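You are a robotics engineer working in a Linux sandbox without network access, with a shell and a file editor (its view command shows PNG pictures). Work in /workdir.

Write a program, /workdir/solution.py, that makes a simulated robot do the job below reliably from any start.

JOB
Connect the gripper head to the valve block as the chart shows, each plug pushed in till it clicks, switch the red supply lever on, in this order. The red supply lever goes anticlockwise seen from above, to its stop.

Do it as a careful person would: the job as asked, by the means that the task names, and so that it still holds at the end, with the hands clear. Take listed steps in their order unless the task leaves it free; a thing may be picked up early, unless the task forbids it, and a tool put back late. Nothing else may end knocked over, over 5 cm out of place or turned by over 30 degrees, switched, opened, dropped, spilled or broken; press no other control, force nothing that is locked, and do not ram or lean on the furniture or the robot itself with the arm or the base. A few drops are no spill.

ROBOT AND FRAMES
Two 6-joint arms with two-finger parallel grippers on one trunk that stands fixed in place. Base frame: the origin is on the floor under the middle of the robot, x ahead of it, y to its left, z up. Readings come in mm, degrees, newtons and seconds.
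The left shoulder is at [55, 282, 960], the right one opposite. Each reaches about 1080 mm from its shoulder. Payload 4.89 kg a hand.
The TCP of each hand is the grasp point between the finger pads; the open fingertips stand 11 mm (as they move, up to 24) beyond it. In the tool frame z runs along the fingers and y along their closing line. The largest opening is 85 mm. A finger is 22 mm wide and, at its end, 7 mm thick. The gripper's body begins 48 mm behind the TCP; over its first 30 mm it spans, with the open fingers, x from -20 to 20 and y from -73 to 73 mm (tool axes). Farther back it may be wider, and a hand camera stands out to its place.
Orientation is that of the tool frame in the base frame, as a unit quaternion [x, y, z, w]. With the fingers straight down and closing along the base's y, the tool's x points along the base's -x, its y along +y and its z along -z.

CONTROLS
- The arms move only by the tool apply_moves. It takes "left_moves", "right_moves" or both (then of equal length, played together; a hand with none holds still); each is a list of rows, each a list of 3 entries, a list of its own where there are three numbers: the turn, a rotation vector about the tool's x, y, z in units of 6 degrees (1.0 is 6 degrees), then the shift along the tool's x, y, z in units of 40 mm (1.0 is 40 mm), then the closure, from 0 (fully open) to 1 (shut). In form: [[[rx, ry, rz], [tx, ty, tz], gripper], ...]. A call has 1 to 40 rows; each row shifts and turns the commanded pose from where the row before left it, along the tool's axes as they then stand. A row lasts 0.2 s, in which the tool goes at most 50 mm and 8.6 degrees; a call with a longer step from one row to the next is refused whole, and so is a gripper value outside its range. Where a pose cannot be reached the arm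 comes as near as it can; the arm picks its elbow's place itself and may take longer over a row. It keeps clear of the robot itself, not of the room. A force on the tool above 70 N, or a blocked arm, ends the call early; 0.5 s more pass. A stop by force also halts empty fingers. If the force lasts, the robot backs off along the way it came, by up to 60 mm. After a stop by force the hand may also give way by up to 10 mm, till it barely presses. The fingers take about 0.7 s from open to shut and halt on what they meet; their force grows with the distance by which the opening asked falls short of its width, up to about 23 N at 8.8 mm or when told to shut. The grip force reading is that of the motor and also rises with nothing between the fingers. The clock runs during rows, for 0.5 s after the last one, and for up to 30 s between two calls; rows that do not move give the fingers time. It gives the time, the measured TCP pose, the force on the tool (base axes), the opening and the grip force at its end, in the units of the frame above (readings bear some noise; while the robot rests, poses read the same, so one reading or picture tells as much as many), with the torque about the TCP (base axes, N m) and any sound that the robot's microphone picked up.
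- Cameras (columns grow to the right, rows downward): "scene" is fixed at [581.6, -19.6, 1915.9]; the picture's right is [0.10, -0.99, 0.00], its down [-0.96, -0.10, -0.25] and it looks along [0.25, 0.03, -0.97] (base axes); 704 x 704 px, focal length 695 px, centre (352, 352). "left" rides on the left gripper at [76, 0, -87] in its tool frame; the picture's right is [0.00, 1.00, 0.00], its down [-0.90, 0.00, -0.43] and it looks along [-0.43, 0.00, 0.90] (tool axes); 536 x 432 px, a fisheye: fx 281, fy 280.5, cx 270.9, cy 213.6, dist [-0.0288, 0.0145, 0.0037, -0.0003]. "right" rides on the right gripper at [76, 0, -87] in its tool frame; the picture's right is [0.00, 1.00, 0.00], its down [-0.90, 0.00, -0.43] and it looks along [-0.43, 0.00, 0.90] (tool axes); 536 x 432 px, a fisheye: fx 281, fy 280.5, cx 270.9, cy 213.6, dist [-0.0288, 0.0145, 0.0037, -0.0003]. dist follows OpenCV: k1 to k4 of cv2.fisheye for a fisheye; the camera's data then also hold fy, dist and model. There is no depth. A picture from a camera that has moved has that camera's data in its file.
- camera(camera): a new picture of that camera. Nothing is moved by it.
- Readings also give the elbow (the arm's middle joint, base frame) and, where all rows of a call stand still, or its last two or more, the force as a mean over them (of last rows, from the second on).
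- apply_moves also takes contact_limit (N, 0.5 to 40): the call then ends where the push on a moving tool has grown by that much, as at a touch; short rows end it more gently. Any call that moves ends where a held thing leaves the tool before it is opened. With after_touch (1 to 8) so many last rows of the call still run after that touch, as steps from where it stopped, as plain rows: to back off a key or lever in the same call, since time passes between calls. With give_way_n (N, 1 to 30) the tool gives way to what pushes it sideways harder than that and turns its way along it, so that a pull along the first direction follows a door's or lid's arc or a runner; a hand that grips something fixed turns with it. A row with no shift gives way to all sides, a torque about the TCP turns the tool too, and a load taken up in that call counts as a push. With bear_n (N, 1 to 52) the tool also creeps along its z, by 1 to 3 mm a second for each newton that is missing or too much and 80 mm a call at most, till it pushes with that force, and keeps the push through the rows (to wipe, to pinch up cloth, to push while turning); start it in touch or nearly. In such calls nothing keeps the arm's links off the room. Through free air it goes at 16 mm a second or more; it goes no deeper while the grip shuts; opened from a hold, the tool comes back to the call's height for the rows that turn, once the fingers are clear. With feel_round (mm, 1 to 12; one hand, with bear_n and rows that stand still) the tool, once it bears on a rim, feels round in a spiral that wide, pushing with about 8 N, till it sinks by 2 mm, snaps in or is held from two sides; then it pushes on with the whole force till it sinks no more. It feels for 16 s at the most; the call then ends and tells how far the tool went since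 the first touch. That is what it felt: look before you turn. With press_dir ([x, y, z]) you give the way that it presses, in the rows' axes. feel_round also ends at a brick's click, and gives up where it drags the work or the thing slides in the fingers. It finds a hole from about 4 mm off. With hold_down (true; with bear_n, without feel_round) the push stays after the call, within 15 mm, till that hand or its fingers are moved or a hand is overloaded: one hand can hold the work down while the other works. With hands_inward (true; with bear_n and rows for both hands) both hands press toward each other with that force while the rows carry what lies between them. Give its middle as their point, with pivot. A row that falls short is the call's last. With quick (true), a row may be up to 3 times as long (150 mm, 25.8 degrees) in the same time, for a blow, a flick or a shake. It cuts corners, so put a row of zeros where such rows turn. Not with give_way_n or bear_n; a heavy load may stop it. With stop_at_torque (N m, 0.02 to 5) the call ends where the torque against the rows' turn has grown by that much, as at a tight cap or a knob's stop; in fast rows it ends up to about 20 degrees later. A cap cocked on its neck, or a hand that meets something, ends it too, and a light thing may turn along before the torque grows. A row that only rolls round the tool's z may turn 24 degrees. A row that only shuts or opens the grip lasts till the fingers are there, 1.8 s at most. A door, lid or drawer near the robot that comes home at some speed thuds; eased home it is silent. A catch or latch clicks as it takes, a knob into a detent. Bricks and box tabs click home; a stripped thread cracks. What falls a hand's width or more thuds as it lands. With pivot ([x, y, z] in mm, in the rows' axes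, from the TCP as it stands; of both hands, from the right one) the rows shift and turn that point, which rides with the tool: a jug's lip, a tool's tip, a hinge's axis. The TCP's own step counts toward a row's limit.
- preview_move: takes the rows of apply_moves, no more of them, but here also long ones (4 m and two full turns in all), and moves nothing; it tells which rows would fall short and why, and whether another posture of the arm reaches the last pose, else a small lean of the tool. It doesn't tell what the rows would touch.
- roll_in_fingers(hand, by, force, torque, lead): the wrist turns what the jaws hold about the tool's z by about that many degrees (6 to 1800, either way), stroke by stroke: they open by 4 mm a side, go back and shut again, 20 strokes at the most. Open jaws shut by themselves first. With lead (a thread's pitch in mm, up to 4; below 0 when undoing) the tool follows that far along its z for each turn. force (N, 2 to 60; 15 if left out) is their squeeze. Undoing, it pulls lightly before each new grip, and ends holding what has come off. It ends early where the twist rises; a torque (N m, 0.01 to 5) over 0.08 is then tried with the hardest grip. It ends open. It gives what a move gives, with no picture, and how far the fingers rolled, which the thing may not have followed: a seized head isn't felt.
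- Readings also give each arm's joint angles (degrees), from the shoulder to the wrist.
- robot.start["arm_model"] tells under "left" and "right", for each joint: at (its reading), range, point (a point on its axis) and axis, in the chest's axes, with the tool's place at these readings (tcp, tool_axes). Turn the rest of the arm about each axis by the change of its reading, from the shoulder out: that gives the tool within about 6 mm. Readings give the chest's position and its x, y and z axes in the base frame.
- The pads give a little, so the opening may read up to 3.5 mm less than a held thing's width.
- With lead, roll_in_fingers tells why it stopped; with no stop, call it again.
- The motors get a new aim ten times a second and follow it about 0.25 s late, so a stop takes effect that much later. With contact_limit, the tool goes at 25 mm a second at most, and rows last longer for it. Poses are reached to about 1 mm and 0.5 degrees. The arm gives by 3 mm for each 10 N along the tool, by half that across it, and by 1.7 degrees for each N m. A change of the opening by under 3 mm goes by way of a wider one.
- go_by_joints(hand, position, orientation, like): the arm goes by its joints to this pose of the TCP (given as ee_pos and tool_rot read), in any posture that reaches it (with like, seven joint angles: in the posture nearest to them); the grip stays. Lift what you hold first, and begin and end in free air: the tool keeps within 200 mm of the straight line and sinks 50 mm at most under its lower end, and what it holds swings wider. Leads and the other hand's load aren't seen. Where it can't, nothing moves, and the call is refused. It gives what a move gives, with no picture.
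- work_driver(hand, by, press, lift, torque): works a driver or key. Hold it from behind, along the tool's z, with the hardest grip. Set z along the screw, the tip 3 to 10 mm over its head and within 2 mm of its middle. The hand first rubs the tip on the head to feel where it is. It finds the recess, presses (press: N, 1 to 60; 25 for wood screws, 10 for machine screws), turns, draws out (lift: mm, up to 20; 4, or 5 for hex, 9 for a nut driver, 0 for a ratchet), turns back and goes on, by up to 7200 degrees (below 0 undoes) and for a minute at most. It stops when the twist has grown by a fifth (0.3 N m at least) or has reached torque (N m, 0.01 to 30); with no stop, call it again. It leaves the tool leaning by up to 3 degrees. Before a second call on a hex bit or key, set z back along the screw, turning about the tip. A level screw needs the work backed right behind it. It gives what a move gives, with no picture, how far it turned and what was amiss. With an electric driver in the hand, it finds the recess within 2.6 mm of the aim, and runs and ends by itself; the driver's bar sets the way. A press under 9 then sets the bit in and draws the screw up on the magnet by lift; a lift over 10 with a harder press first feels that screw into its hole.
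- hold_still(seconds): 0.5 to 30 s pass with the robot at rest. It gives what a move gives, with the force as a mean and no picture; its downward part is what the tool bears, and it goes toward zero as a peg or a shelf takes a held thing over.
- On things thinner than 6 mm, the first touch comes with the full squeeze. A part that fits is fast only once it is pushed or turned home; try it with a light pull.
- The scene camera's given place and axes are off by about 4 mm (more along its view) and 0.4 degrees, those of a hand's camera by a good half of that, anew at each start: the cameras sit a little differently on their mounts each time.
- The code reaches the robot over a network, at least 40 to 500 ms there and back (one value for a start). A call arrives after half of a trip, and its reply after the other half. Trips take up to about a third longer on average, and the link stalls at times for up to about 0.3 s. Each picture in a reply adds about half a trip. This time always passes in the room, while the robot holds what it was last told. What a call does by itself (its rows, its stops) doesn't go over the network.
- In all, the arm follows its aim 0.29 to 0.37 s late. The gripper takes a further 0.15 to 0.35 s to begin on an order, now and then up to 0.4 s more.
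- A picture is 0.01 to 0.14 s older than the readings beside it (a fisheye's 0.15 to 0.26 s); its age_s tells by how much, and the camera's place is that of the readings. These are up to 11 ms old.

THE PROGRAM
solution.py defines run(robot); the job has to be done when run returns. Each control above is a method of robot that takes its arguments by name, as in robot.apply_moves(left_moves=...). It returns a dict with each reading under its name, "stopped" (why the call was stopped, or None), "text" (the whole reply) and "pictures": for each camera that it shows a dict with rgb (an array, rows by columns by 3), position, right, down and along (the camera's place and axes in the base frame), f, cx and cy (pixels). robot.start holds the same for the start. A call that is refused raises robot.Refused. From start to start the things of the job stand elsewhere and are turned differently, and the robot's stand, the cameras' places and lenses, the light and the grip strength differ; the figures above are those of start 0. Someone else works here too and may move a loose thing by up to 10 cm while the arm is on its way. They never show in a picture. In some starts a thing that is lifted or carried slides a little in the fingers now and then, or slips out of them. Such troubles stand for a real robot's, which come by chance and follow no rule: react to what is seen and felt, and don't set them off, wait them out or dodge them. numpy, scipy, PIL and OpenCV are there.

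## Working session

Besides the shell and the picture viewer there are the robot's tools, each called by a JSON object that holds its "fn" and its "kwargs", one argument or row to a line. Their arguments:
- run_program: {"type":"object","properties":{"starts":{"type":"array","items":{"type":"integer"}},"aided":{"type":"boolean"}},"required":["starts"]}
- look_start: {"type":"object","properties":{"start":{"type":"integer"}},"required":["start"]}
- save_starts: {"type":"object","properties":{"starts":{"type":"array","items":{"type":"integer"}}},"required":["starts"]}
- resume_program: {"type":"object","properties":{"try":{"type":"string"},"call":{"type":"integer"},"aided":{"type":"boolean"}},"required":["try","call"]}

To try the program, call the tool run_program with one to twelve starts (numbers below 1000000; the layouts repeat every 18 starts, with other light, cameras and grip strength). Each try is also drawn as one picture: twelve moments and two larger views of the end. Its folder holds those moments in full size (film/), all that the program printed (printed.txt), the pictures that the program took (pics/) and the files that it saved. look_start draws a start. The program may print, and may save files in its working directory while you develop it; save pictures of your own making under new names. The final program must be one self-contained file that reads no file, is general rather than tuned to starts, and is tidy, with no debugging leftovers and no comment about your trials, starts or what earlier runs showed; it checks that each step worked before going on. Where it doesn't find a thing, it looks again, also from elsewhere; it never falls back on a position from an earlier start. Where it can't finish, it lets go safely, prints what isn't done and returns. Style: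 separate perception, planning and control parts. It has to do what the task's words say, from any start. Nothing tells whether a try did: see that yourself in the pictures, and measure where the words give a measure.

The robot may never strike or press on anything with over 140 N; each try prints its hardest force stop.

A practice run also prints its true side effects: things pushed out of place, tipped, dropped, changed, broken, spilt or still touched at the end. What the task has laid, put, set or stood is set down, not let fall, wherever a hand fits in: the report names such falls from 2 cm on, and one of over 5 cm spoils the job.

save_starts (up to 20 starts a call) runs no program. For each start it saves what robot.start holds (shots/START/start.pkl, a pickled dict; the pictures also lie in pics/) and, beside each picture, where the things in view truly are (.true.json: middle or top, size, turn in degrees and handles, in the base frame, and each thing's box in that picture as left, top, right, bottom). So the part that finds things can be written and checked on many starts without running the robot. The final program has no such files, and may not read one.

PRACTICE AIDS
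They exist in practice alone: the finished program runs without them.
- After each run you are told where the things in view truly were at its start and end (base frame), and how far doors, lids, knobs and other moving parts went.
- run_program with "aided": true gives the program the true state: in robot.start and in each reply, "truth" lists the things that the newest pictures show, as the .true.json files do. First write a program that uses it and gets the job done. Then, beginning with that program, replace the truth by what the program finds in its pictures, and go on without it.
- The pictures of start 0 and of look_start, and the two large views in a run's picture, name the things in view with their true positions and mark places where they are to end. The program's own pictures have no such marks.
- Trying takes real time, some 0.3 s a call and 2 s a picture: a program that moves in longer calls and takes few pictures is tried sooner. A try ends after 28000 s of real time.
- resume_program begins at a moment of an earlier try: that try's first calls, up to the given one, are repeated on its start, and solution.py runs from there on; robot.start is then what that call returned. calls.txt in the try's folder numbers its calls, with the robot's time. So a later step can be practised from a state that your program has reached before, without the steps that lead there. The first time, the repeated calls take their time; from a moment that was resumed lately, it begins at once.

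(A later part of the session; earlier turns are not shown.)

```bash
cd /workdir; cat src/30_planning.py
```

```text
# ======================================================================================
# Planning
# ======================================================================================

SIDES = {"left": 1.0, "right": -1.0}
TILT_COST = {10.0: 0.0, 0.0: 0.5, 20.0: 0.6, 30.0: 2.0, 40.0: 4.0}
TWIST_COST = {0.0: 0.0, -12.0: 1.5, 12.0: 1.5, -24.0: 4.0, 24.0: 4.0}
TABLE_CLEARANCE = 1.5
HOVER, SAFE_HEIGHT = 70.0, 175.0
HANG_HEIGHT, HANG_SETBACK = LEAD_LENGTH + 130.0, 65.0


@dataclass
class Grasp:
    """A pose of the hand in the base frame at which it takes hold of a plug or a cable."""
    side: str
    plug: Plug
    position: np.ndarray
    yaw: float
    tilt: float
    twist: float
    cost: float

    @property
    def opening(self):
        return 26.0 + 0.4 * abs(self.twist)


def hand_hull(opening):
    """Points on the outside of the hand, in the tool frame."""
    half = opening / 2.0
    sections = [(24, 11, half + 7), (5, 11, half + 10), (-13, 12, half + 14), (-27, 18, half + 32),
                (-45, 20, 0.6 * half + 47), (-63, 20, 0.3 * half + 61), (-85, 38, 0.3 * half + 55),
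                (-120, 42, 42), (-170, 45, 45), (-230, 60, 60)]
    rim = [(i, j) for i, j in itertools.product((-1, -0.5, 0, 0.5, 1), repeat=2) if max(abs(i), abs(j)) == 1]
    camera = CAMERA_IN_TOOL + grid([-25, 0, 22], [-24, 0, 24], [-35, 8]).reshape(-1, 3)
    return np.vstack([[(i * x, j * y, z) for z, x, y in sections for i, j in rim], camera])


def grip_offset(tilt):
    """The TCP from the middle of a plug that lies on the table: (along the plug, 0, up)."""
    c, s = np.cos(np.radians(tilt)), np.sin(np.radians(tilt))
    return np.array([8.0 - FINGER_REACH * s - FINGER_HALF_WIDTH * c, 0.0,
                     TABLE_CLEARANCE + FINGER_REACH * c + FINGER_HALF_WIDTH * s - PLUG_RADIUS])


def exposure(plug, ports=PORT_Y):
    """How much of a loose lead, judged by one plug, would be buried by cables between these ports."""
    points = np.array([plug.along(offset) for offset in (0.0, 0.0, -50.0, -100.0, -150.0)])
    span = [PORT_Y[name] for name in ports]
    outside = np.maximum(points[:, 1] - max(span), min(span) - points[:, 1])
    return float(np.mean(ramp(-outside, -70.0, -10.0) * (points[:, 0] < 10.0)))


class Planner:
    """Chooses which plug goes next, in which hand, and where a lead's other end is laid."""

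    def __init__(self, bench, table, kinematics):
        self.bench, self.table, self.kinematics = bench, table, kinematics
        self.setbacks = []

    def clearance(self, position, yaw, tilt, opening, seated):
        hull = self.bench.local(position + hand_hull(opening) @ tool_axes(yaw, tilt).T)
        return box_distance(hull, BLOCK_BOXES[1:] + CHART_BOXES + [WALL_BOX] + seated_boxes(seated)).min()

    def failures_at(self, spot, radius):
        return sum(np.linalg.norm(old.plug.centre - spot) < radius for old in self.setbacks)

    def hover(self, grasp):
        return self.kinematics[grasp.side].nearest(grasp.position + HOVER * UP, grasp.yaw, grasp.tilt, 8.0)

    def grasp(self, side, plug, tilt, twist, seated, margin=1.5):
        """The grasp with this tilt and this twist from the plug's axis, or None."""
        position = self.bench.world(plug.centre + turned(plug.yaw + twist) @ grip_offset(tilt))
        yaw = wrap(self.bench.yaw + plug.yaw + twist)
        for yaw in (yaw, yaw - 360.0 * np.sign(yaw)):
            if self.kinematics[side].reaches(position + 25.0 * UP, yaw, tilt, 4.0 + margin):
                break
        else:
            return None
        grasp = Grasp(side, plug, position, yaw, tilt, twist, TILT_COST[tilt] + TWIST_COST[twist])
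        clearance = min(self.clearance(spot, yaw, tilt, grasp.opening, seated) for spot in (position, self.hover(grasp)))
        soles = grid(np.arange(-16.0, 11.0, 2.0), np.r_[-23:-11:2, 13:24:2], [0.0]).reshape(-1, 3) @ turned(plug.yaw + twist).T + plug.centre
        if clearance < 2.0 + margin or box_distance(soles - [0, 0, 4], BLOCK_BOXES[:1]).min() <= margin:
            return None
        if any(other.distance(soles).min() < 3.0 for other in self.table.fresh() if not other.matches(plug)):
            return None
        grasp.cost += max(20.0 - clearance, 0.0) / 5.0 + 14.0 * self.table.clutter_at(soles).mean() + 10.0 * self.table.crowding(plug)
        grasp.cost += sum(1.5 + 1.5 * (old.tilt == tilt and old.twist == twist) for old in self.setbacks
                          if np.linalg.norm(old.plug.centre - plug.centre) < 25.0)
        return grasp

    def grasps(self, plug, seated, twists=TWIST_COST):
        """All grasps on a plug, the best first; none where it has been tried too often."""
        if self.failures_at(plug.centre, 15.0) >= 3:
            return []
        options = (self.grasp(side, plug, tilt, twist, seated) for side, tilt, twist in itertools.product(SIDES, TILT_COST, twists))
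        return sorted((grasp for grasp in options if grasp), key=lambda grasp: grasp.cost)

    def refit(self, grasp, plug, seated):
        """The grasp, fitted to a closer view of its plug, or None."""
        options = (self.grasp(grasp.side, plug, grasp.tilt, twist, seated, 0.0) for twist in TWIST_COST)
        return min((option for option in options if option and abs(option.yaw - grasp.yaw) < 45.0), key=lambda g: g.cost, default=None)

    def can_insert(self, side, name, tilt):
        seat = self.bench.world(np.array([6.0 - SEATED_DEPTH, PORT_Y[name], PORT_Z + 20.0]) + grip_offset(tilt))
        return self.kinematics[side].reaches(seat, self.bench.yaw, tilt, 6.0)

    def hang_pose(self, side, spot, grasp_tilt):
        """The pose at which the far plug of the held lead hangs over a spot, or None."""
        position = self.bench.world([spot[0] + HANG_SETBACK, spot[1], HANG_HEIGHT])
        return next(((position, self.bench.yaw, tilt) for tilt in (15.0, 25.0, 35.0, 45.0)
                     if tilt > grasp_tilt and self.kinematics[side].reaches(position, self.bench.yaw, tilt)), None)

    def occupancy(self, spots):
        """What speaks against laying a plug at each spot, for the things that lie there."""
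        plugs = sum(np.exp(-np.sum((spots - plug.centre) ** 2, axis=1) / 70.0 ** 2) for plug in self.table.plugs)
        return 20.0 * self.table.clutter_at(spots, 22.0) + 3.0 * plugs

    def spot_aside(self, plug):
        """A free place beside the blocks to draw a loose plug to."""
        spots = grid(np.arange(-80.0, 61.0, 20.0), np.copysign(np.arange(290.0, 351.0, 20.0), plug.centre[1]), [PLUG_RADIUS]).reshape(-1, 3)
        return spots[np.argmin(self.occupancy(spots) + np.abs(spots[:, 0]) / 100.0)]

    def open_spots(self, near, low, high):
        """Places before the blocks, between two distances from a point, and what speaks against each."""
        spots = grid(np.arange(-165.0, -64.0, 10.0), np.arange(-390.0, 391.0, 15.0), [PLUG_RADIUS]).reshape(-1, 3)
        span = np.linalg.norm(spots[:, :2] - near[:2], axis=1)
        cost = (self.occupancy(spots) + np.maximum(110.0 - edge_distance(spots), 0.0) / 20.0 + (-65.0 - spots[:, 0]) / 150.0
                + np.maximum(100.0 - box_distance(spots, BLOCK_BOXES), 0.0) / 12.0 + np.maximum(low - span, 0.0) / 25.0)
        order = [k for k in np.argsort(cost) if span[k] <= high]
        return spots[order], cost[order]

    def landing(self, side, tilt, first, second, seated, tried=()):
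        """(cost, spot) for laying down the far plug of a lead that goes into the first port, away from spots tried."""
        tail = np.array([-40.0, PORT_Y[first], PLUG_RADIUS])
        best = (np.inf, None)
        for spot, cost in itertools.islice(zip(*self.open_spots(tail, 200.0, 325.0)), 0, 90, 2):
            if cost >= best[0]:
                break
            if self.hang_pose(side, spot, tilt):
                laid = Plug(PORT_KIND[first], spot, bearing(spot - tail))
                onward = [g.cost for g in self.grasps(laid, seated, (0.0, -12.0, 12.0)) if self.can_insert(g.side, second, g.tilt)]
                cost += min(onward, default=8.0) + sum(2.0 for old in tried if np.linalg.norm(old - spot) < 40.0)
                best = min(best, (cost, spot), key=lambda option: option[0])
        return best

    def resting_place(self, side, tilt, other_end):
        """(spot, yaw of the hand) for putting a plug down without its cable going over the table's edge."""
        spots, costs = self.open_spots(other_end, 200.0, 265.0)
        for k in np.argsort(costs + np.abs(spots[:, 1]) / 80.0 + np.abs(spots[:, 0] + 100.0) / 20.0):
            yaw = self.bench.yaw + np.copysign(75.0, spots[k, 1] - other_end[1])
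            if self.kinematics[side].reaches(self.bench.world(spots[k] + 90.0 * UP), yaw, tilt):
                return spots[k], yaw
        return np.array([-100.0, 0.6 * other_end[1], PLUG_RADIUS]), self.bench.yaw

    def next_lead(self, pairs, seated, side_at_work):
        """(grasp, port, landing spot) for the lead that is best begun next, or None."""
        landings, options = {}, []
        burials = {(plug, pair): exposure(plug, pair) for plug in self.table.plugs for pair in pairs}
        grasps = sorted((grasp for plug in self.table.fresh() for grasp in self.grasps(plug, seated)), key=lambda g: g.cost)
        for grasp, pair in itertools.product(grasps, pairs):
            if PORT_KIND[pair[0]] != grasp.plug.kind:
                continue
            burial = sum(burials[other, pair] for other in self.table.plugs if other is not grasp.plug)
            cost = (grasp.cost + 1.0 * (grasp.side != side_at_work) + (300.0 - abs(PORT_Y[pair[0]] - PORT_Y[pair[1]])) / 100.0
                    + 2.0 * burial - 7.0 * exposure(grasp.plug))
            for first, second in (pair, pair[::-1]):
                if all(cost < option[0] for option in options) and self.can_insert(grasp.side, first, grasp.tilt):
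                    case = (grasp.side, max(grasp.tilt, 10.0), first, second)
                    if case not in landings:
                        landings[case] = self.landing(*case, seated)
                    landing_cost, spot = landings[case]
                    if spot is not None:
                        options.append((cost + landing_cost, grasp, first, spot))
        return min(options, key=lambda option: option[0])[1:] if options else None

    def second_grasp(self, plug, port, seated, side_at_work):
        """The best grasp on a lead's free end; one that reaches the port goes before any other."""
        return min(self.grasps(plug, seated), default=None, key=lambda grasp: grasp.cost + 0.5 * (grasp.side != side_at_work)
                   + 10.0 * (not self.can_insert(grasp.side, port, grasp.tilt)))

    def cable_grasp(self, kind, course, penalties, seated):
        """The best grasp on a cable, given its course of bench points and a penalty for each, or None."""
        options = []
        for k in range(7, len(course) - 1):
            spot, yaw = np.r_[course[k], PLUG_RADIUS], bearing(course[k + 1] - course[k - 2])
            if penalties[k] < 5.0 and edge_distance(spot) > 3.0 and self.table.clutter_at(course[k - 4:k + 1]).mean() > 0.35:
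                options += [(grasp.cost + penalties[k], grasp) for way in (0.0, 180.0)
                            for grasp in self.grasps(Plug(kind, spot, wrap(yaw + way)), seated, (0.0,))[:1]]
        return min(options, key=lambda option: option[0])[1] if options else None

    def drag_way(self, pinch, plug, goal):
        """The way of a pinched place of a cable, for its plug to trail behind it to a goal."""
        trail = np.linalg.norm(pinch - plug.centre)
        end = goal + heading(bearing(goal - plug.centre)) * trail
        end[:2] = np.clip(end[:2], TABLE_LOW + 75.0, TABLE_HIGH - 75.0)
        if abs(end[1]) < 280.0:
            end[0] = min(end[0], -90.0)
        past_blocks = box_distance(np.linspace(pinch, end, 20), BLOCK_BOXES).min() < 70.0
        lift = (170.0 if past_blocks else 110.0 if trail < 100.0 else 60.0) * UP
        return [pinch + lift, 0.3 * pinch + 0.7 * end + lift, end + 70.0 * UP, end + 12.0 * UP]

    def haul_way(self, pinch, port):
        """The way of a pinched place of a port's cable that brings its end steeply up from over the table's edge."""
        tail = seated_tail(port)
        slack, outward = np.linalg.norm(pinch - tail), heading(bearing(pinch - tail))
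        arc = [tail + (slack - 12.0 - 7.0 * angle ** 2) * (np.cos(angle) * outward + np.sin(angle) * UP) for angle in np.linspace(0.1, 1.8, 8)]
        end = np.array([-90.0, tail[1] + np.copysign(0.75 * slack, tail[1]), PLUG_RADIUS])
        return arc + [end + 90.0 * UP, end + 12.0 * UP]

    def lever_stroke(self, angle, tilt):
        """Places of the TCP, from behind the handle round to a little past its stop."""
        c, s = np.cos(np.radians(tilt)), np.sin(np.radians(tilt))
        fingertips = np.array([FINGER_REACH * s, 0.0, -FINGER_REACH * c - FINGER_HALF_WIDTH * s])
        stroke = []
        for turn in np.arange(12.0, angle - 18.0, -6.0)[::-1]:
            push = heading(turn + 90.0)
            standoff = 6.0 + FINGER_HALF_WIDTH * abs(push[0]) + FINGER_THICKNESS * abs(push[1])
            stroke.append(LEVER_PIVOT + 31.0 * heading(turn) - standoff * push - 6.0 * UP - fingertips)
        return self.bench.world(stroke)
```

{"fn": "run_program", "kwargs": {
  "starts": [36,43,53,40,42,48,49,50,51,37,39,46]
}}

```text
start 36: the program ran to its end; ended at 1066 s after 484 calls; force stops 0; side effects: none; picture: runs/022_start36/film.png
truly, at the start (base frame, mm): blue air line middle [668.0, 420.0, 728.0]; air coupling middle [812.0, 366.0, 737.0], turned -117.0 degrees; air coupling middle [735.0, 370.0, 737.0], turned -117.0 degrees; blue air line middle [843.0, 243.0, 733.0]; air coupling middle [996.0, 253.0, 737.0], turned -91.0 degrees; air coupling middle [926.0, 223.0, 737.0], turned -91.0 degrees; blue air line middle [680.0, 275.0, 734.0]; air coupling middle [817.0, 206.0, 737.0], turned -122.0 degrees; air coupling middle [741.0, 216.0, 737.0], turned -121.0 degrees; blue air line middle [869.0, -387.0, 733.0]; air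 coupling middle [934.0, -333.0, 737.0], turned -62.0 degrees; air coupling middle [1011.0, -328.0, 737.0], turned -62.0 degrees; grey sensor lead middle [912.0, -274.0, 733.0]; sensor plug middle [988.0, -221.0, 737.0], turned -115.0 degrees; sensor plug middle [1038.0, -279.0, 737.0], turned -115.0 degrees; grey sensor lead middle [686.0, -464.0, 733.0]
truly, at the end (base frame, mm): blue air line middle [699.0, -53.0, 749.0]; air coupling middle [802.0, 63.0, 775.0], turned -90.0 degrees; air coupling middle [802.0, -123.0, 775.0], turned -90.0 degrees; blue air line middle [712.0, 50.0, 756.0]; air coupling middle [802.0, -89.0, 775.0], turned -90.0 degrees; air coupling middle [802.0, 165.0, 774.0], turned 88.0 degrees; blue air line middle [720.0, 24.0, 756.0]; air coupling middle [802.0, 97.0, 776.0], turned -90.0 degrees; air coupling middle [802.0, -55.0, 775.0], turned -90.0 degrees; blue air line middle [723.0, -18.0, 750.0]; air coupling middle [802.0, -157.0, 775.0], turned -97.0 degrees; air coupling middle [802.0, 131.0, 775.0], turned -90.0 degrees; grey sensor lead middle [717.0, -128.0, 760.0]; sensor plug middle [802.0, -5.0, 774.0], turned -89.0 degrees; sensor plug middle [793.0, -264.0, 749.0], turned 165.0 degrees; grey sensor lead middle [704.0, -88.0, 754.0]
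1066.4 16  1066 Not done: ports E are empty and the supply is off.

start 43: the program ran to its end; ended at 1606 s after 652 calls; force stops 2, the hardest at 74 N; side effects: none; picture: runs/022_start43/film.png
truly, at the start (base frame, mm): blue air line middle [741.0, 369.0, 733.0]; air coupling middle [894.0, 388.0, 737.0], turned -88.0 degrees; air coupling middle [825.0, 353.0, 737.0], turned -88.0 degrees; blue air line middle [895.0, 396.0, 733.0]; air coupling middle [1040.0, 344.0, 737.0], turned -115.0 degrees; air coupling middle [963.0, 345.0, 737.0], turned -113.0 degrees; blue air line middle [717.0, 272.0, 733.0]; air coupling middle [866.0, 310.0, 737.0], turned -80.0 degrees; air coupling middle [803.0, 268.0, 737.0], turned -80.0 degrees; blue air line middle [948.0, -189.0, 735.0]; air coupling middle [1017.0, -125.0, 737.0], turned -119.0 degrees; air coupling middle [1063.0, -186.0, 737.0], turned -119.0 degrees; grey sensor lead middle [858.0, -330.0, 733.0]; sensor plug middle [940.0, -308.0, 737.0], turned -85.0 degrees; sensor plug middle [1012.0, -333.0, 737.0], turned -88.0 degrees; grey sensor lead middle [847.0, -375.0, 733.0]
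truly, at the end (base frame, mm): blue air line middle [747.0, 102.0, 753.0]; air coupling middle [851.0, -5.0, 775.0], turned -91.0 degrees; air coupling middle [852.0, 147.0, 775.0], turned 90.0 degrees; blue air line middle [763.0, 176.0, 749.0]; air coupling middle [793.0, 275.0, 737.0], turned -125.0 degrees; air coupling middle [739.0, 32.0, 737.0], turned -119.0 degrees; blue air line middle [772.0, 50.0, 754.0]; air coupling middle [850.0, -107.0, 775.0], turned 89.0 degrees; air coupling middle [852.0, 181.0, 775.0], turned -89.0 degrees; blue air line middle [745.0, 105.0, 767.0]; air coupling middle [851.0, 113.0, 775.0], turned 89.0 degrees; air coupling middle [772.0, -29.0, 750.0], turned 170.0 degrees; grey sensor lead middle [762.0, -57.0, 765.0]; sensor plug middle [852.0, -175.0, 775.0], turned 90.0 degrees; sensor plug middle [851.0, 79.0, 775.0], turned -90.0 degrees; grey sensor lead middle [750.0, -68.0, 774.0]
1605.9 16  1606 Not done: ports C are empty and the supply is off.

start 53: the program ran to its end; ended at 2755 s after 1144 calls; force stops 0; side effects: none; picture: runs/022_start53/film.png
truly, at the start (base frame, mm): blue air line middle [938.0, 134.0, 733.0]; air coupling middle [1087.0, 154.0, 737.0], turned -79.0 degrees; air coupling middle [1024.0, 110.0, 737.0], turned -79.0 degrees; blue air line middle [711.0, 192.0, 733.0]; air coupling middle [862.0, 222.0, 737.0], turned -83.0 degrees; air coupling middle [796.0, 183.0, 737.0], turned -83.0 degrees; blue air line middle [736.0, 8.0, 733.0]; air coupling middle [857.0, 103.0, 737.0], turned -57.0 degrees; air coupling middle [816.0, 39.0, 737.0], turned -57.0 degrees; blue air line middle [700.0, -367.0, 733.0]; air coupling middle [761.0, -308.0, 737.0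], turned -59.0 degrees; air coupling middle [837.0, -299.0, 737.0], turned -59.0 degrees; grey sensor lead middle [925.0, -354.0, 735.0]; sensor plug middle [1005.0, -303.0, 737.0], turned -119.0 degrees; sensor plug middle [1051.0, -364.0, 737.0], turned -119.0 degrees; grey sensor lead middle [770.0, -523.0, 733.0]
truly, at the end (base frame, mm): blue air line middle [759.0, -47.0, 758.0]; air coupling middle [851.0, -155.0, 775.0], turned -90.0 degrees; air coupling middle [851.0, -3.0, 775.0], turned 89.0 degrees; blue air line middle [780.0, -69.0, 757.0]; air coupling middle [852.0, 65.0, 775.0], turned 91.0 degrees; air coupling middle [852.0, -189.0, 775.0], turned -91.0 degrees; blue air line middle [765.0, -109.0, 755.0]; air coupling middle [852.0, -257.0, 775.0], turned 90.0 degrees; air coupling middle [852.0, 31.0, 775.0], turned -90.0 degrees; blue air line middle [770.0, -145.0, 750.0]; air coupling middle [852.0, -223.0, 775.0], turned -91.0 degrees; air coupling middle [852.0, -37.0, 775.0], turned -88.0 degrees; grey sensor lead middle [747.0, -94.0, 760.0]; sensor plug middle [851.0, -105.0, 775.0], turned -89.0 degrees; sensor plug middle [808.0, 18.0, 747.0], turned -84.0 degrees; grey sensor lead middle [762.0, -45.0, 765.0]
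2755.3 16  2755 Not done: ports E are empty and the supply is off.

start 40: the program ran to its end; ended at 665 s after 328 calls; force stops 0; side effects: none; picture: runs/022_start40/film.png
truly, at the start (base frame, mm): blue air line middle [674.0, 371.0, 733.0]; air coupling middle [828.0, 376.0, 737.0], turned -93.0 degrees; air coupling middle [756.0, 348.0, 737.0], turned -93.0 degrees; blue air line middle [706.0, 283.0, 733.0]; air coupling middle [852.0, 330.0, 737.0], turned -77.0 degrees; air coupling middle [791.0, 284.0, 737.0], turned -77.0 degrees; blue air line middle [825.0, 352.0, 735.0]; air coupling middle [948.0, 272.0, 737.0], turned -116.0 degrees; air coupling middle [871.0, 275.0, 737.0], turned -116.0 degrees; blue air line middle [733.0, -331.0, 733.0]; air coupling middle [814.0, -304.0, 737.0], turned -84.0 degrees; air coupling middle [887.0, -328.0, 737.0], turned -84.0 degrees; grey sensor lead middle [831.0, -270.0, 735.0]; sensor plug middle [909.0, -270.0, 737.0], turned -92.0 degrees; sensor plug middle [978.0, -305.0, 737.0], turned -92.0 degrees; grey sensor lead middle [847.0, -377.0, 733.0]
truly, at the end (base frame, mm): blue air line middle [695.0, -18.0, 751.0]; air coupling middle [802.0, -123.0, 775.0], turned -90.0 degrees; air coupling middle [802.0, 63.0, 775.0], turned 90.0 degrees; blue air line middle [691.0, 36.0, 759.0]; air coupling middle [802.0, -55.0, 775.0], turned -90.0 degrees; air coupling middle [802.0, 97.0, 774.0], turned 89.0 degrees; blue air line middle [722.0, 21.0, 751.0]; air coupling middle [802.0, -89.0, 775.0], turned -90.0 degrees; air coupling middle [802.0, 165.0, 774.0], turned -90.0 degrees; blue air line middle [719.0, -14.0, 754.0]; air coupling middle [802.0, -157.0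, 775.0], turned -90.0 degrees; air coupling middle [802.0, 131.0, 774.0], turned 88.0 degrees; grey sensor lead middle [725.0, -84.0, 748.0]; sensor plug middle [802.0, 29.0, 774.0], turned -75.0 degrees; sensor plug middle [802.0, -225.0, 774.0], turned -90.0 degrees; grey sensor lead middle [701.0, -105.0, 769.0]
665.2 2   665 Done: all leads are connected and the supply is on.

start 42: the program ran to its end; ended at 1602 s after 681 calls; force stops 1, the hardest at 102 N; side effects: none; picture: runs/022_start42/film.png
truly, at the start (base frame, mm): blue air line middle [652.0, 404.0, 731.0]; air coupling middle [804.0, 381.0, 737.0], turned -104.0 degrees; air coupling middle [728.0, 368.0, 737.0], turned -104.0 degrees; blue air line middle [750.0, 299.0, 733.0]; air coupling middle [899.0, 338.0, 737.0], turned -80.0 degrees; air coupling middle [836.0, 295.0, 737.0], turned -80.0 degrees; blue air line middle [836.0, 212.0, 733.0]; air coupling middle [971.0, 269.0, 737.0], turned -58.0 degrees; air coupling middle [928.0, 206.0, 737.0], turned -58.0 degrees; blue air line middle [808.0, -290.0, 734.0]; air coupling middle [892.0, -265.0, 737.0], turned -87.0 degrees; air coupling middle [959.0, -292.0, 737.0], turned -81.0 degrees; grey sensor lead middle [874.0, -337.0, 734.0]; sensor plug middle [964.0, -357.0, 737.0], turned -113.0 degrees; sensor plug middle [1003.0, -407.0, 737.0], turned -106.0 degrees; grey sensor lead middle [791.0, -471.0, 733.0]
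truly, at the end (base frame, mm): blue air line middle [716.0, -14.0, 754.0]; air coupling middle [801.0, -123.0, 775.0], turned -91.0 degrees; air coupling middle [801.0, 63.0, 775.0], turned -89.0 degrees; blue air line middle [712.0, -13.0, 749.0]; air coupling middle [801.0, 131.0, 775.0], turned -90.0 degrees; air coupling middle [802.0, -157.0, 775.0], turned -90.0 degrees; blue air line middle [705.0, 40.0, 755.0]; air coupling middle [801.0, 165.0, 775.0], turned -90.0 degrees; air coupling middle [802.0, -89.0, 774.0], turned -90.0 degrees; blue air line middle [711.0, -34.0, 763.0]; air coupling middle [802.0, -55.0, 775.0], turned 89.0 degrees; air coupling middle [767.0, -66.0, 777.0], turned -3.0 degrees; grey sensor lead middle [790.0, -67.0, 775.0]; sensor plug middle [800.0, -225.0, 775.0], turned -90.0 degrees; sensor plug middle [799.0, 28.0, 775.0], turned -91.0 degrees; grey sensor lead middle [728.0, -110.0, 753.0]
1602.1 16  1602 Not done: ports 3 are empty and the supply is off.

start 48: the program ran to its end; ended at 760 s after 326 calls; force stops 0; side effects: none; picture: runs/022_start48/film.png
truly, at the start (base frame, mm): blue air line middle [782.0, 425.0, 726.0]; air coupling middle [924.0, 367.0, 737.0], turned -119.0 degrees; air coupling middle [847.0, 373.0, 737.0], turned -119.0 degrees; blue air line middle [926.0, 233.0, 737.0]; air coupling middle [1067.0, 237.0, 737.0], turned -75.0 degrees; air coupling middle [1007.0, 189.0, 737.0], turned -75.0 degrees; blue air line middle [791.0, 215.0, 733.0]; air coupling middle [937.0, 263.0, 737.0], turned -76.0 degrees; air coupling middle [877.0, 217.0, 737.0], turned -76.0 degrees; blue air line middle [808.0, -296.0, 733.0]; air coupling middle [892.0, -281.0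, 737.0], turned -93.0 degrees; air coupling middle [960.0, -315.0, 737.0], turned -93.0 degrees; grey sensor lead middle [899.0, -314.0, 733.0]; sensor plug middle [985.0, -277.0, 737.0], turned -110.0 degrees; sensor plug middle [1040.0, -330.0, 737.0], turned -110.0 degrees; grey sensor lead middle [778.0, -458.0, 733.0]
truly, at the end (base frame, mm): blue air line middle [760.0, -6.0, 751.0]; air coupling middle [852.0, 97.0, 775.0], turned -90.0 degrees; air coupling middle [852.0, -55.0, 775.0], turned -90.0 degrees; blue air line middle [765.0, -27.0, 759.0]; air coupling middle [852.0, 63.0, 775.0], turned -90.0 degrees; air coupling middle [852.0, -123.0, 775.0], turned -89.0 degrees; blue air line middle [755.0, 45.0, 759.0]; air coupling middle [852.0, -89.0, 774.0], turned -90.0 degrees; air coupling middle [852.0, 165.0, 775.0], turned 90.0 degrees; blue air line middle [774.0, -4.0, 751.0]; air coupling middle [852.0, 131.0, 775.0], turned -90.0 degrees; air coupling middle [852.0, -157.0, 775.0], turned -90.0 degrees; grey sensor lead middle [759.0, -105.0, 748.0]; sensor plug middle [851.0, 29.0, 774.0], turned -90.0 degrees; sensor plug middle [852.0, -225.0, 775.0], turned -90.0 degrees; grey sensor lead middle [746.0, -81.0, 749.0]
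759.6 0   760 Done: all leads are connected and the supply is on.

start 49: the program ran to its end; ended at 805 s after 367 calls; force stops 0; side effects: none; picture: runs/022_start49/film.png
truly, at the start (base frame, mm): blue air line middle [740.0, 452.0, 733.0]; air coupling middle [893.0, 440.0, 737.0], turned -99.0 degrees; air coupling middle [819.0, 420.0, 737.0], turned -99.0 degrees; blue air line middle [862.0, 381.0, 737.0]; air coupling middle [1005.0, 396.0, 737.0], turned 110.0 degrees; air coupling middle [942.0, 342.0, 737.0], turned 62.0 degrees; blue air line middle [854.0, 334.0, 733.0]; air coupling middle [1000.0, 285.0, 737.0], turned -115.0 degrees; air coupling middle [923.0, 285.0, 737.0], turned -110.0 degrees; blue air line middle [856.0, -218.0, 735.0]; air coupling middle [946.0, -200.0, 737.0], turned -116.0 degrees; air coupling middle [995.0, -259.0, 737.0], turned -116.0 degrees; grey sensor lead middle [709.0, -313.0, 733.0]; sensor plug middle [791.0, -291.0, 737.0], turned -88.0 degrees; sensor plug middle [862.0, -319.0, 737.0], turned -88.0 degrees; grey sensor lead middle [756.0, -408.0, 733.0]
truly, at the end (base frame, mm): blue air line middle [693.0, 93.0, 759.0]; air coupling middle [802.0, -5.0, 775.0], turned -90.0 degrees; air coupling middle [802.0, 147.0, 775.0], turned 89.0 degrees; blue air line middle [739.0, 47.0, 753.0]; air coupling middle [802.0, 181.0, 775.0], turned 90.0 degrees; air coupling middle [801.0, -107.0, 775.0], turned 89.0 degrees; blue air line middle [709.0, 2.0, 758.0]; air coupling middle [802.0, 113.0, 775.0], turned -90.0 degrees; air coupling middle [802.0, -73.0, 774.0], turned 89.0 degrees; blue air line middle [730.0, 66.0, 756.0]; air coupling middle [802.0, 215.0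, 775.0], turned -90.0 degrees; air coupling middle [801.0, -39.0, 775.0], turned -90.0 degrees; grey sensor lead middle [725.0, -56.0, 751.0]; sensor plug middle [802.0, -175.0, 774.0], turned -90.0 degrees; sensor plug middle [802.0, 79.0, 774.0], turned -89.0 degrees; grey sensor lead middle [695.0, -34.0, 748.0]
805.0 0   805 Done: all leads are connected and the supply is on.

start 50: the program ran to its end; ended at 718 s after 334 calls; force stops 0; side effects: none; picture: runs/022_start50/film.png
truly, at the start (base frame, mm): blue air line middle [798.0, 495.0, 733.0]; air coupling middle [947.0, 456.0, 737.0], turned -109.0 degrees; air coupling middle [871.0, 450.0, 737.0], turned -109.0 degrees; blue air line middle [904.0, 340.0, 733.0]; air coupling middle [1045.0, 352.0, 737.0], turned -69.0 degrees; air coupling middle [991.0, 313.0, 737.0], turned -66.0 degrees; blue air line middle [755.0, 358.0, 733.0]; air coupling middle [906.0, 333.0, 737.0], turned -104.0 degrees; air coupling middle [831.0, 320.0, 737.0], turned -104.0 degrees; blue air line middle [886.0, -209.0, 733.0]; air coupling middle [957.0, -175.0, 737.0], turned -59.0 degrees; air coupling middle [1033.0, -166.0, 737.0], turned -59.0 degrees; grey sensor lead middle [772.0, -273.0, 733.0]; sensor plug middle [849.0, -239.0, 737.0], turned -79.0 degrees; sensor plug middle [924.0, -255.0, 737.0], turned -79.0 degrees; grey sensor lead middle [873.0, -353.0, 733.0]
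truly, at the end (base frame, mm): blue air line middle [767.0, 91.0, 751.0]; air coupling middle [852.0, -57.0, 775.0], turned -91.0 degrees; air coupling middle [852.0, 231.0, 775.0], turned 89.0 degrees; blue air line middle [773.0, 145.0, 756.0]; air coupling middle [852.0, 11.0, 775.0], turned -90.0 degrees; air coupling middle [852.0, 265.0, 775.0], turned -90.0 degrees; blue air line middle [760.0, 92.0, 757.0]; air coupling middle [852.0, -23.0, 775.0], turned -90.0 degrees; air coupling middle [852.0, 163.0, 775.0], turned -90.0 degrees; blue air line middle [759.0, 149.0, 759.0]; air coupling middle [851.0, 197.0, 774.0], turned 92.0 degrees; air coupling middle [852.0, 45.0, 775.0], turned -90.0 degrees; grey sensor lead middle [759.0, 8.0, 759.0]; sensor plug middle [852.0, 129.0, 774.0], turned 93.0 degrees; sensor plug middle [852.0, -125.0, 775.0], turned -90.0 degrees; grey sensor lead middle [744.0, 17.0, 754.0]
717.4 0   717 Done: all leads are connected and the supply is on.

start 51: the program ran to its end; ended at 914 s after 393 calls; force stops 0; side effects: none; picture: runs/022_start51/film.png
truly, at the start (base frame, mm): blue air line middle [716.0, 415.0, 729.0]; air coupling middle [865.0, 377.0, 737.0], turned -111.0 degrees; air coupling middle [788.0, 372.0, 737.0], turned -111.0 degrees; blue air line middle [857.0, 230.0, 735.0]; air coupling middle [1004.0, 241.0, 737.0], turned -80.0 degrees; air coupling middle [940.0, 198.0, 737.0], turned -80.0 degrees; blue air line middle [688.0, 290.0, 733.0]; air coupling middle [822.0, 214.0, 737.0], turned -124.0 degrees; air coupling middle [746.0, 227.0, 737.0], turned -124.0 degrees; blue air line middle [870.0, -261.0, 735.0]; air coupling middle [949.0, -219.0, 737.0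], turned -91.0 degrees; air coupling middle [1018.0, -251.0, 737.0], turned -91.0 degrees; grey sensor lead middle [869.0, -418.0, 736.0]; sensor plug middle [933.0, -358.0, 737.0], turned -76.0 degrees; sensor plug middle [1008.0, -372.0, 737.0], turned -76.0 degrees; grey sensor lead middle [797.0, -405.0, 733.0]
truly, at the end (base frame, mm): blue air line middle [727.0, -50.0, 757.0]; air coupling middle [801.0, -123.0, 775.0], turned -91.0 degrees; air coupling middle [802.0, 63.0, 775.0], turned -90.0 degrees; blue air line middle [702.0, 32.0, 751.0]; air coupling middle [802.0, 165.0, 774.0], turned -90.0 degrees; air coupling middle [802.0, -89.0, 775.0], turned -90.0 degrees; blue air line middle [705.0, 45.0, 758.0]; air coupling middle [800.0, -55.0, 775.0], turned -91.0 degrees; air coupling middle [801.0, 97.0, 774.0], turned -90.0 degrees; blue air line middle [725.0, -20.0, 758.0]; air coupling middle [802.0, -157.0, 775.0], turned -90.0 degrees; air coupling middle [802.0, 131.0, 774.0], turned -89.0 degrees; grey sensor lead middle [703.0, -96.0, 751.0]; sensor plug middle [801.0, 29.0, 774.0], turned -90.0 degrees; sensor plug middle [801.0, -225.0, 774.0], turned -91.0 degrees; grey sensor lead middle [695.0, -83.0, 751.0]
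914.2 4   914 Done: all leads are connected and the supply is on.

start 37: the program ran to its end; ended at 743 s after 381 calls; force stops 0; side effects: none; picture: runs/022_start37/film.png
truly, at the start (base frame, mm): blue air line middle [806.0, 286.0, 733.0]; air coupling middle [960.0, 275.0, 737.0], turned -99.0 degrees; air coupling middle [886.0, 255.0, 737.0], turned -99.0 degrees; blue air line middle [940.0, 140.0, 733.0]; air coupling middle [1065.0, 222.0, 737.0], turned -53.0 degrees; air coupling middle [1028.0, 155.0, 737.0], turned -53.0 degrees; blue air line middle [680.0, 116.0, 732.0]; air coupling middle [833.0, 109.0, 737.0], turned -97.0 degrees; air coupling middle [760.0, 87.0, 737.0], turned -97.0 degrees; blue air line middle [890.0, -405.0, 734.0]; air coupling middle [977.0, -392.0, 737.0], turned -89.0 degrees; air coupling middle [1039.0, -407.0, 737.0], turned -84.0 degrees; grey sensor lead middle [907.0, -431.0, 739.0]; sensor plug middle [977.0, -465.0, 737.0], turned 75.0 degrees; sensor plug middle [1046.0, -499.0, 738.0], turned 59.0 degrees; grey sensor lead middle [785.0, -559.0, 733.0]
truly, at the end (base frame, mm): blue air line middle [760.0, -150.0, 758.0]; air coupling middle [852.0, -37.0, 775.0], turned -89.0 degrees; air coupling middle [852.0, -223.0, 774.0], turned 88.0 degrees; blue air line middle [743.0, -62.0, 759.0]; air coupling middle [852.0, -155.0, 775.0], turned -90.0 degrees; air coupling middle [852.0, -3.0, 775.0], turned 90.0 degrees; blue air line middle [766.0, -110.0, 751.0]; air coupling middle [852.0, -257.0, 775.0], turned 90.0 degrees; air coupling middle [852.0, 31.0, 775.0], turned -90.0 degrees; blue air line middle [776.0, -55.0, 757.0]; air coupling middle [852.0, 65.0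, 775.0], turned 92.0 degrees; air coupling middle [852.0, -189.0, 775.0], turned -91.0 degrees; grey sensor lead middle [747.0, -215.0, 752.0]; sensor plug middle [852.0, -291.0, 774.0], turned 91.0 degrees; sensor plug middle [852.0, -105.0, 775.0], turned -90.0 degrees; grey sensor lead middle [774.0, -206.0, 752.0]
743.0 0   743 Done: all leads are connected and the supply is on.

start 39: the program ran to its end; ended at 763 s after 317 calls; force stops 0; side effects: none; picture: runs/022_start39/film.png
truly, at the start (base frame, mm): blue air line middle [781.0, 386.0, 733.0]; air coupling middle [935.0, 388.0, 737.0], turned -94.0 degrees; air coupling middle [863.0, 362.0, 737.0], turned -94.0 degrees; blue air line middle [925.0, 373.0, 734.0]; air coupling middle [1047.0, 290.0, 737.0], turned -118.0 degrees; air coupling middle [970.0, 296.0, 737.0], turned -118.0 degrees; blue air line middle [778.0, 256.0, 733.0]; air coupling middle [930.0, 229.0, 737.0], turned -105.0 degrees; air coupling middle [854.0, 217.0, 737.0], turned -105.0 degrees; blue air line middle [856.0, -322.0, 733.0]; air coupling middle [935.0, -291.0, 737.0], turned -81.0 degrees; air coupling middle [1009.0, -310.0, 737.0], turned -81.0 degrees; grey sensor lead middle [838.0, -406.0, 733.0]; sensor plug middle [911.0, -382.0, 737.0], turned -61.0 degrees; sensor plug middle [987.0, -375.0, 737.0], turned -61.0 degrees; grey sensor lead middle [772.0, -449.0, 733.0]
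truly, at the end (base frame, mm): blue air line middle [696.0, 46.0, 755.0]; air coupling middle [802.0, -55.0, 775.0], turned -90.0 degrees; air coupling middle [802.0, 97.0, 774.0], turned 89.0 degrees; blue air line middle [702.0, 33.0, 751.0]; air coupling middle [802.0, 165.0, 775.0], turned -90.0 degrees; air coupling middle [802.0, -89.0, 775.0], turned -90.0 degrees; blue air line middle [696.0, -13.0, 760.0]; air coupling middle [802.0, -123.0, 775.0], turned -90.0 degrees; air coupling middle [802.0, 63.0, 774.0], turned 90.0 degrees; blue air line middle [716.0, -8.0, 750.0]; air coupling middle [802.0, 131.0, 775.0], turned -90.0 degrees; air coupling middle [802.0, -157.0, 775.0], turned -90.0 degrees; grey sensor lead middle [708.0, -87.0, 749.0]; sensor plug middle [802.0, 29.0, 774.0], turned -90.0 degrees; sensor plug middle [802.0, -225.0, 774.0], turned -90.0 degrees; grey sensor lead middle [696.0, -80.0, 750.0]
762.8 0   763 Done: all leads are connected and the supply is on.

start 46: the program ran to its end; ended at 827 s after 355 calls; force stops 0; side effects: none; picture: runs/022_start46/film.png
truly, at the start (base frame, mm): blue air line middle [931.0, 504.0, 732.0]; air coupling middle [1082.0, 475.0, 737.0], turned -106.0 degrees; air coupling middle [1006.0, 465.0, 737.0], turned -106.0 degrees; blue air line middle [761.0, 445.0, 733.0]; air coupling middle [910.0, 407.0, 737.0], turned -109.0 degrees; air coupling middle [834.0, 400.0, 737.0], turned -109.0 degrees; blue air line middle [711.0, 393.0, 733.0]; air coupling middle [860.0, 355.0, 737.0], turned -109.0 degrees; air coupling middle [784.0, 348.0, 737.0], turned -109.0 degrees; blue air line middle [689.0, -147.0, 733.0]; air coupling middle [774.0, -143.0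, 737.0], turned -100.0 degrees; air coupling middle [838.0, -185.0, 737.0], turned -100.0 degrees; grey sensor lead middle [933.0, -164.0, 736.0]; sensor plug middle [1014.0, -170.0, 737.0], turned -117.0 degrees; sensor plug middle [1063.0, -229.0, 737.0], turned -117.0 degrees; grey sensor lead middle [870.0, -238.0, 733.0]
truly, at the end (base frame, mm): blue air line middle [761.0, 51.0, 754.0]; air coupling middle [851.0, 163.0, 775.0], turned -90.0 degrees; air coupling middle [852.0, -23.0, 775.0], turned 89.0 degrees; blue air line middle [749.0, 147.0, 748.0]; air coupling middle [852.0, 45.0, 775.0], turned -90.0 degrees; air coupling middle [851.0, 197.0, 774.0], turned 90.0 degrees; blue air line middle [759.0, 145.0, 748.0]; air coupling middle [851.0, 11.0, 775.0], turned -90.0 degrees; air coupling middle [852.0, 265.0, 775.0], turned 90.0 degrees; blue air line middle [765.0, 94.0, 751.0]; air coupling middle [852.0, 231.0, 775.0], turned -90.0 degrees; air coupling middle [852.0, -57.0, 775.0], turned -90.0 degrees; grey sensor lead middle [759.0, 16.0, 758.0]; sensor plug middle [852.0, -91.0, 774.0], turned -92.0 degrees; sensor plug middle [852.0, 95.0, 775.0], turned -91.0 degrees; grey sensor lead middle [755.0, 12.0, 756.0]
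827.3 0   827 Done: all leads are connected and the supply is on.
```

```bash
cd /workdir; tmp/sum.sh 022_start36; tmp/sum.sh 022_start42; cat tmp/lg.sh; cat tmp/vv.py
```

```text
== 022_start36
57 L2r (195,-299) t10 c0.1 lay18,32,-63/0.2 G(0.5,-0.8,p0.3) [3.1 -0.2 -1.3] P14.3/-8.6
113 EDr (-125,31) t10 c0.9 G(0.8,-0.8,p-2.6) [4.5 0.1 -0.7] P12.7/-13.
152 LCl (-79,400) t10 c0.4 lay15,-62,-119/2.1 G(1.6,-0.8,p5.9) [3.5 -0. -1.] P13.3/-10.3
205 E4l (-75,93) t10 c4.0 G(4.2,-0.8,p-2.6) [4.2 0.4 -1.3] + P15.7/-11.9
245 LBl (182,282) t20 c0.6 lay21,-32,57/5.1 lay-6,-26,68/0.2 G(0.2,-0.4,p-0.5) [3.3 -0.1 -0.2] P12.2/-17.6
323 E1l (-129,104) t10 c1.1 cr0.10 G(2.0,-0.9,p-2.2) [2.8 -0.1 -0.7] P13.9/-10.5
366 LAr (-73,246) t10 c0.3 lay-12,27,-76/0.0 G(2.0,-1.0,p0.5) [3.4 -0.2 -1.] + P14.4/-13.5
432 E3r (-134,-196) t10 c0.1 G(0.9,-1.1,p-2.3) [3.5 -0.3 -1.] + P14.8/-14.5
471 L5r (-52,-360) t10 c0.1 lay33,38,-87/None lay-18,138,-49/3.3 G(0.6,-0.9,p-3.2) [3. -0.2 -1.2] P14.0/-11.2
548 EFr (-127,-125) t10 c0.4 G(0.9,-1.2,p-10.7) [3.5 -0.4 0.2] + P15.7/-10.3
  * 591 DRAG right [ 17.3 -268.8 7. ] yaw 101 tilt 10 cost 0.6 to [-128. -372. 19.]
  * 605 pinched 2.7 [0.1 0.2 0.5]
637 L6r (50,-329) t10 c2.3
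  * 651 Trouble: the fingers shut to 22 mm, which is not a plug's width
660 L6r (51,-335) t10 c2.0
  * 668 Trouble: the fingers met something above the table
676 L6r (52,-335) t0 c3.8
  * 684 Trouble: the fingers met something above the table
694 L6r (24,-306) t10 c5.6 cr0.28 lay29,18,180/7.4 lay102,-79,-39/19.8 lay29,19,103/8.6 layNoneNone lay71,31,7/8.1 G(2.4,-0.6,p4.5) [4. -0.2 -0.9] P13.3/-10.2
  * 874 Trouble: the free end of the lead in port 6 can't be reached
882 EEr (-21,-228) t10 c9.3
  * 887 Trouble: the plug doesn't lie as it seemed to
  * 905 Trouble: the free end of the lead in port 6 can't be reached
914 EEr (-23,-229) t10 c9.0
  * 919 Trouble: the plug doesn't lie as it seemed to
  * 936 Trouble: the free end of the lead in port 6 can't be reached
  * 950 Trouble: the free end of the lead in port 6 can't be reached
959 EEr (-22,-228) t10 c9.3
  * 965 Trouble: the plug doesn't lie as it seemed to
  * 982 Trouble: the free end of the lead in port 6 can't be reached
989 EEr (-23,-227) t10 c8.8
  * 994 Trouble: the plug doesn't lie as it seemed to
  * 1012 Trouble: the free end of the lead in port 6 can't be reached
  * 1027 Trouble: the free end of the lead in port 6 can't be reached
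1036 EEr (-22,-229) t10 c9.4
  * 1042 Trouble: the plug doesn't lie as it seemed to
  * 1061 Trouble: the free end of the lead in port 6 can't be reached
  * 1066 Not done: ports E are empty and the supply is off.
== 022_start42
54 LFr (150,-328) t10 c0.0 lay25,-169,59/0.2 G(0.3,-1.3,p-0.0) [0.6 -0.2 1.3] [3.6 -0.1 -1.3] P13.2/-13.4
  * 122 DRAG right [ -89.6 -242.3 7. ] yaw 40 tilt 10 cost 0.9 to [-141. 160.9 19. ]
  * 136 pinched 3.0 [ 0.6 -0.5 1.2]
175 E5l (-110,-116) t10 c2.0 cr0.05 G(1.3,-0.8,p-2.7,d0.074) G(1.1,-0.6,p-2.9,d0.154) G(1.3,-0.7,p-2.4,d0.123) G(1.2,-0.8,p-2.2,d0.098) [4.6 0.1 -1.1] P12.7/-15.5
  * 214 STOP stopped in row 4 (left hand): the force on the tool passed its limit at 102 N (the readings are from after the
  * 214 Trouble: the left arm's move ended early: stopped in row 4 (left hand): the force on the tool passed its limit at 102 N (the readings are from aft
  * 222 ended early: [ 779.5 286.4 1005.4] [783.7 286.3 989.3]
  * 222 Trouble: the left arm's move ended early: out of reach
223 L2l (86,368) t10 c0.0 lay95,51,-62/None layNoneNone lay40,29,-75/0.4 G(-0.1,-0.6,p-0.4) [0. -0.7 0.5] [3.6 0.3 -2.] P12.0/-10.3
330 EDl (-92,-101) t10 c1.1 G(0.3,-0.8,p-1.8) [2.5 0.4 -1.] P13.0/-10.1
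363 L4l (-84,396) t10 c0.5 cr0.04 lay-4,-29,65/0.6 G(-0.7,-0.5,p-2.0) [1.9 0.5 -0.8] [-0.8 0.6 -3.] [-0.7 -0.3 1.7] [-0.8 -3.5 0.2] [2.9 0.5 -0.7] P12.2/-13.3
436 ECl (-93,254) t10 c0.2 G(1.2,-0.5,p-2.5) [3.6 0.2 -0.6] P12.7/-11.9
473 LBl (116,234) t0 c2.9 lay12,-14,91/0.4 G(1.4,-0.6,p1.9) [0.3 -1.7 -0.4] [4.5 0.6 -1.8] P12.9/-13.7
546 E1l (-92,237) t10 c0.5 G(1.2,-0.7,p-2.4) [4.9 0.2 -1.1] P12.2/-10.8
594 L6r (48,-393) t10 c2.3 cr0.23 lay-5,53,-73/3.3 lay15,-24,80/2.6 G(0.4,-1.0,p-3.2) [1.9 0.2 -0.3] [1.4 -0.3 -2.6] [0.9 -1.7 -0.1] [4.1 -0.1 -1.2] P13.5/-11.1
708 EEr (-120,169) t10 c3.4 G(2.0,-1.2,p-2.6) [3.4 -0.2 -0.6] P13.9/-9.
764 LAr (85,-252) t20 c6.5 cr0.74 layNoneNone layNoneNone layNoneNone layNoneNone layNoneNone G(3.8,-1.2,p3.3) [3.1 0.2 0.4] + P15.6/-13.
  * 962 Trouble: the free end of the lead in port A can't be reached
  * 998 DRAG left [-113.1 152.6 7. ] yaw 53 tilt 10 cost 1.1 to [ -90. -173. 19.]
  * 1015 pinched 2.6 [ 0.7 0.8 -0.4]
  * 1068 DRAG left [-53.2 88.2 7. ] yaw 32 tilt 20 cost 3.6 to [ -90. -115.5 19. ]
  * 1084 pinched 3.7 [-1.4 0.6 0.1]
  * 1131 Trouble: the free end of the lead in port A can't be reached
  * 1161 DRAG left [-59.4 -78.8 7. ] yaw -29 tilt 10 cost 5.5 to [-121.5 -330.7 19. ]
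  * 1181 pinched 1.9 [-0.8 -0.1 0.3]
  * 1232 Trouble: the free end of the lead in port A can't be reached
  * 1267 Trouble: the free end of the lead in port A can't be reached
  * 1299 Trouble: the free end of the lead in port A can't be reached
  * 1334 Trouble: the free end of the lead in port A can't be reached
  * 1371 Trouble: the free end of the lead in port A can't be reached
  * 1403 Trouble: the free end of the lead in port A can't be reached
  * 1433 Trouble: the free end of the lead in port A can't be reached
  * 1466 Trouble: the free end of the lead in port A can't be reached
  * 1501 Trouble: the free end of the lead in port A can't be reached
  * 1532 ended early: [ 742.2 -290.2 951.5] [ 748.1 -304.1 949.3]
  * 1532 Trouble: the right arm's move ended early: out of reach
  * 1566 Trouble: the free end of the lead in port A can't be reached
  * 1596 Trouble: the free end of the lead in port A can't be reached
  * 1602 Not done: ports 3 are empty and the supply is off.
#!/bin/bash
# lg.sh run from to
awk -v a=$2 -v b=$3 '$1>=a && $1<=b' /workdir/runs/$1/log.txt | grep -v "edge \|candidate.*False.* -\?0.0[0-9]$" | sed 's/np.float64//g; s/array//g; s/  */ /g' | cut -c1-150
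# vv.py cols scale run:t ...  (crop to the fingers)
from data import *
a=sys.argv[1:]; cols=int(a[0]); sc=float(a[1]); ims=[]; C={}
full='f' in a
for x in a[2:]:
    if x=='f': continue
    r,t=x.split(':')
    if r not in C: C[r]=views(r)
    t,s,w,v=near(C[r][1],float(t)); im=np.ascontiguousarray(v.rgb[::-1,::-1])
    if not full: im=im[100:260,205:325]
    im=cv2.resize(im,None,fx=sc,fy=sc,interpolation=cv2.INTER_CUBIC if sc>1 else cv2.INTER_AREA)
    cv2.putText(im,'%s %.0f %s'%(r.split('t')[-1],t,s[0]),(4,16),0,.55,(255,255,0),2); ims.append(im)
save(tile(ims,cols))
```

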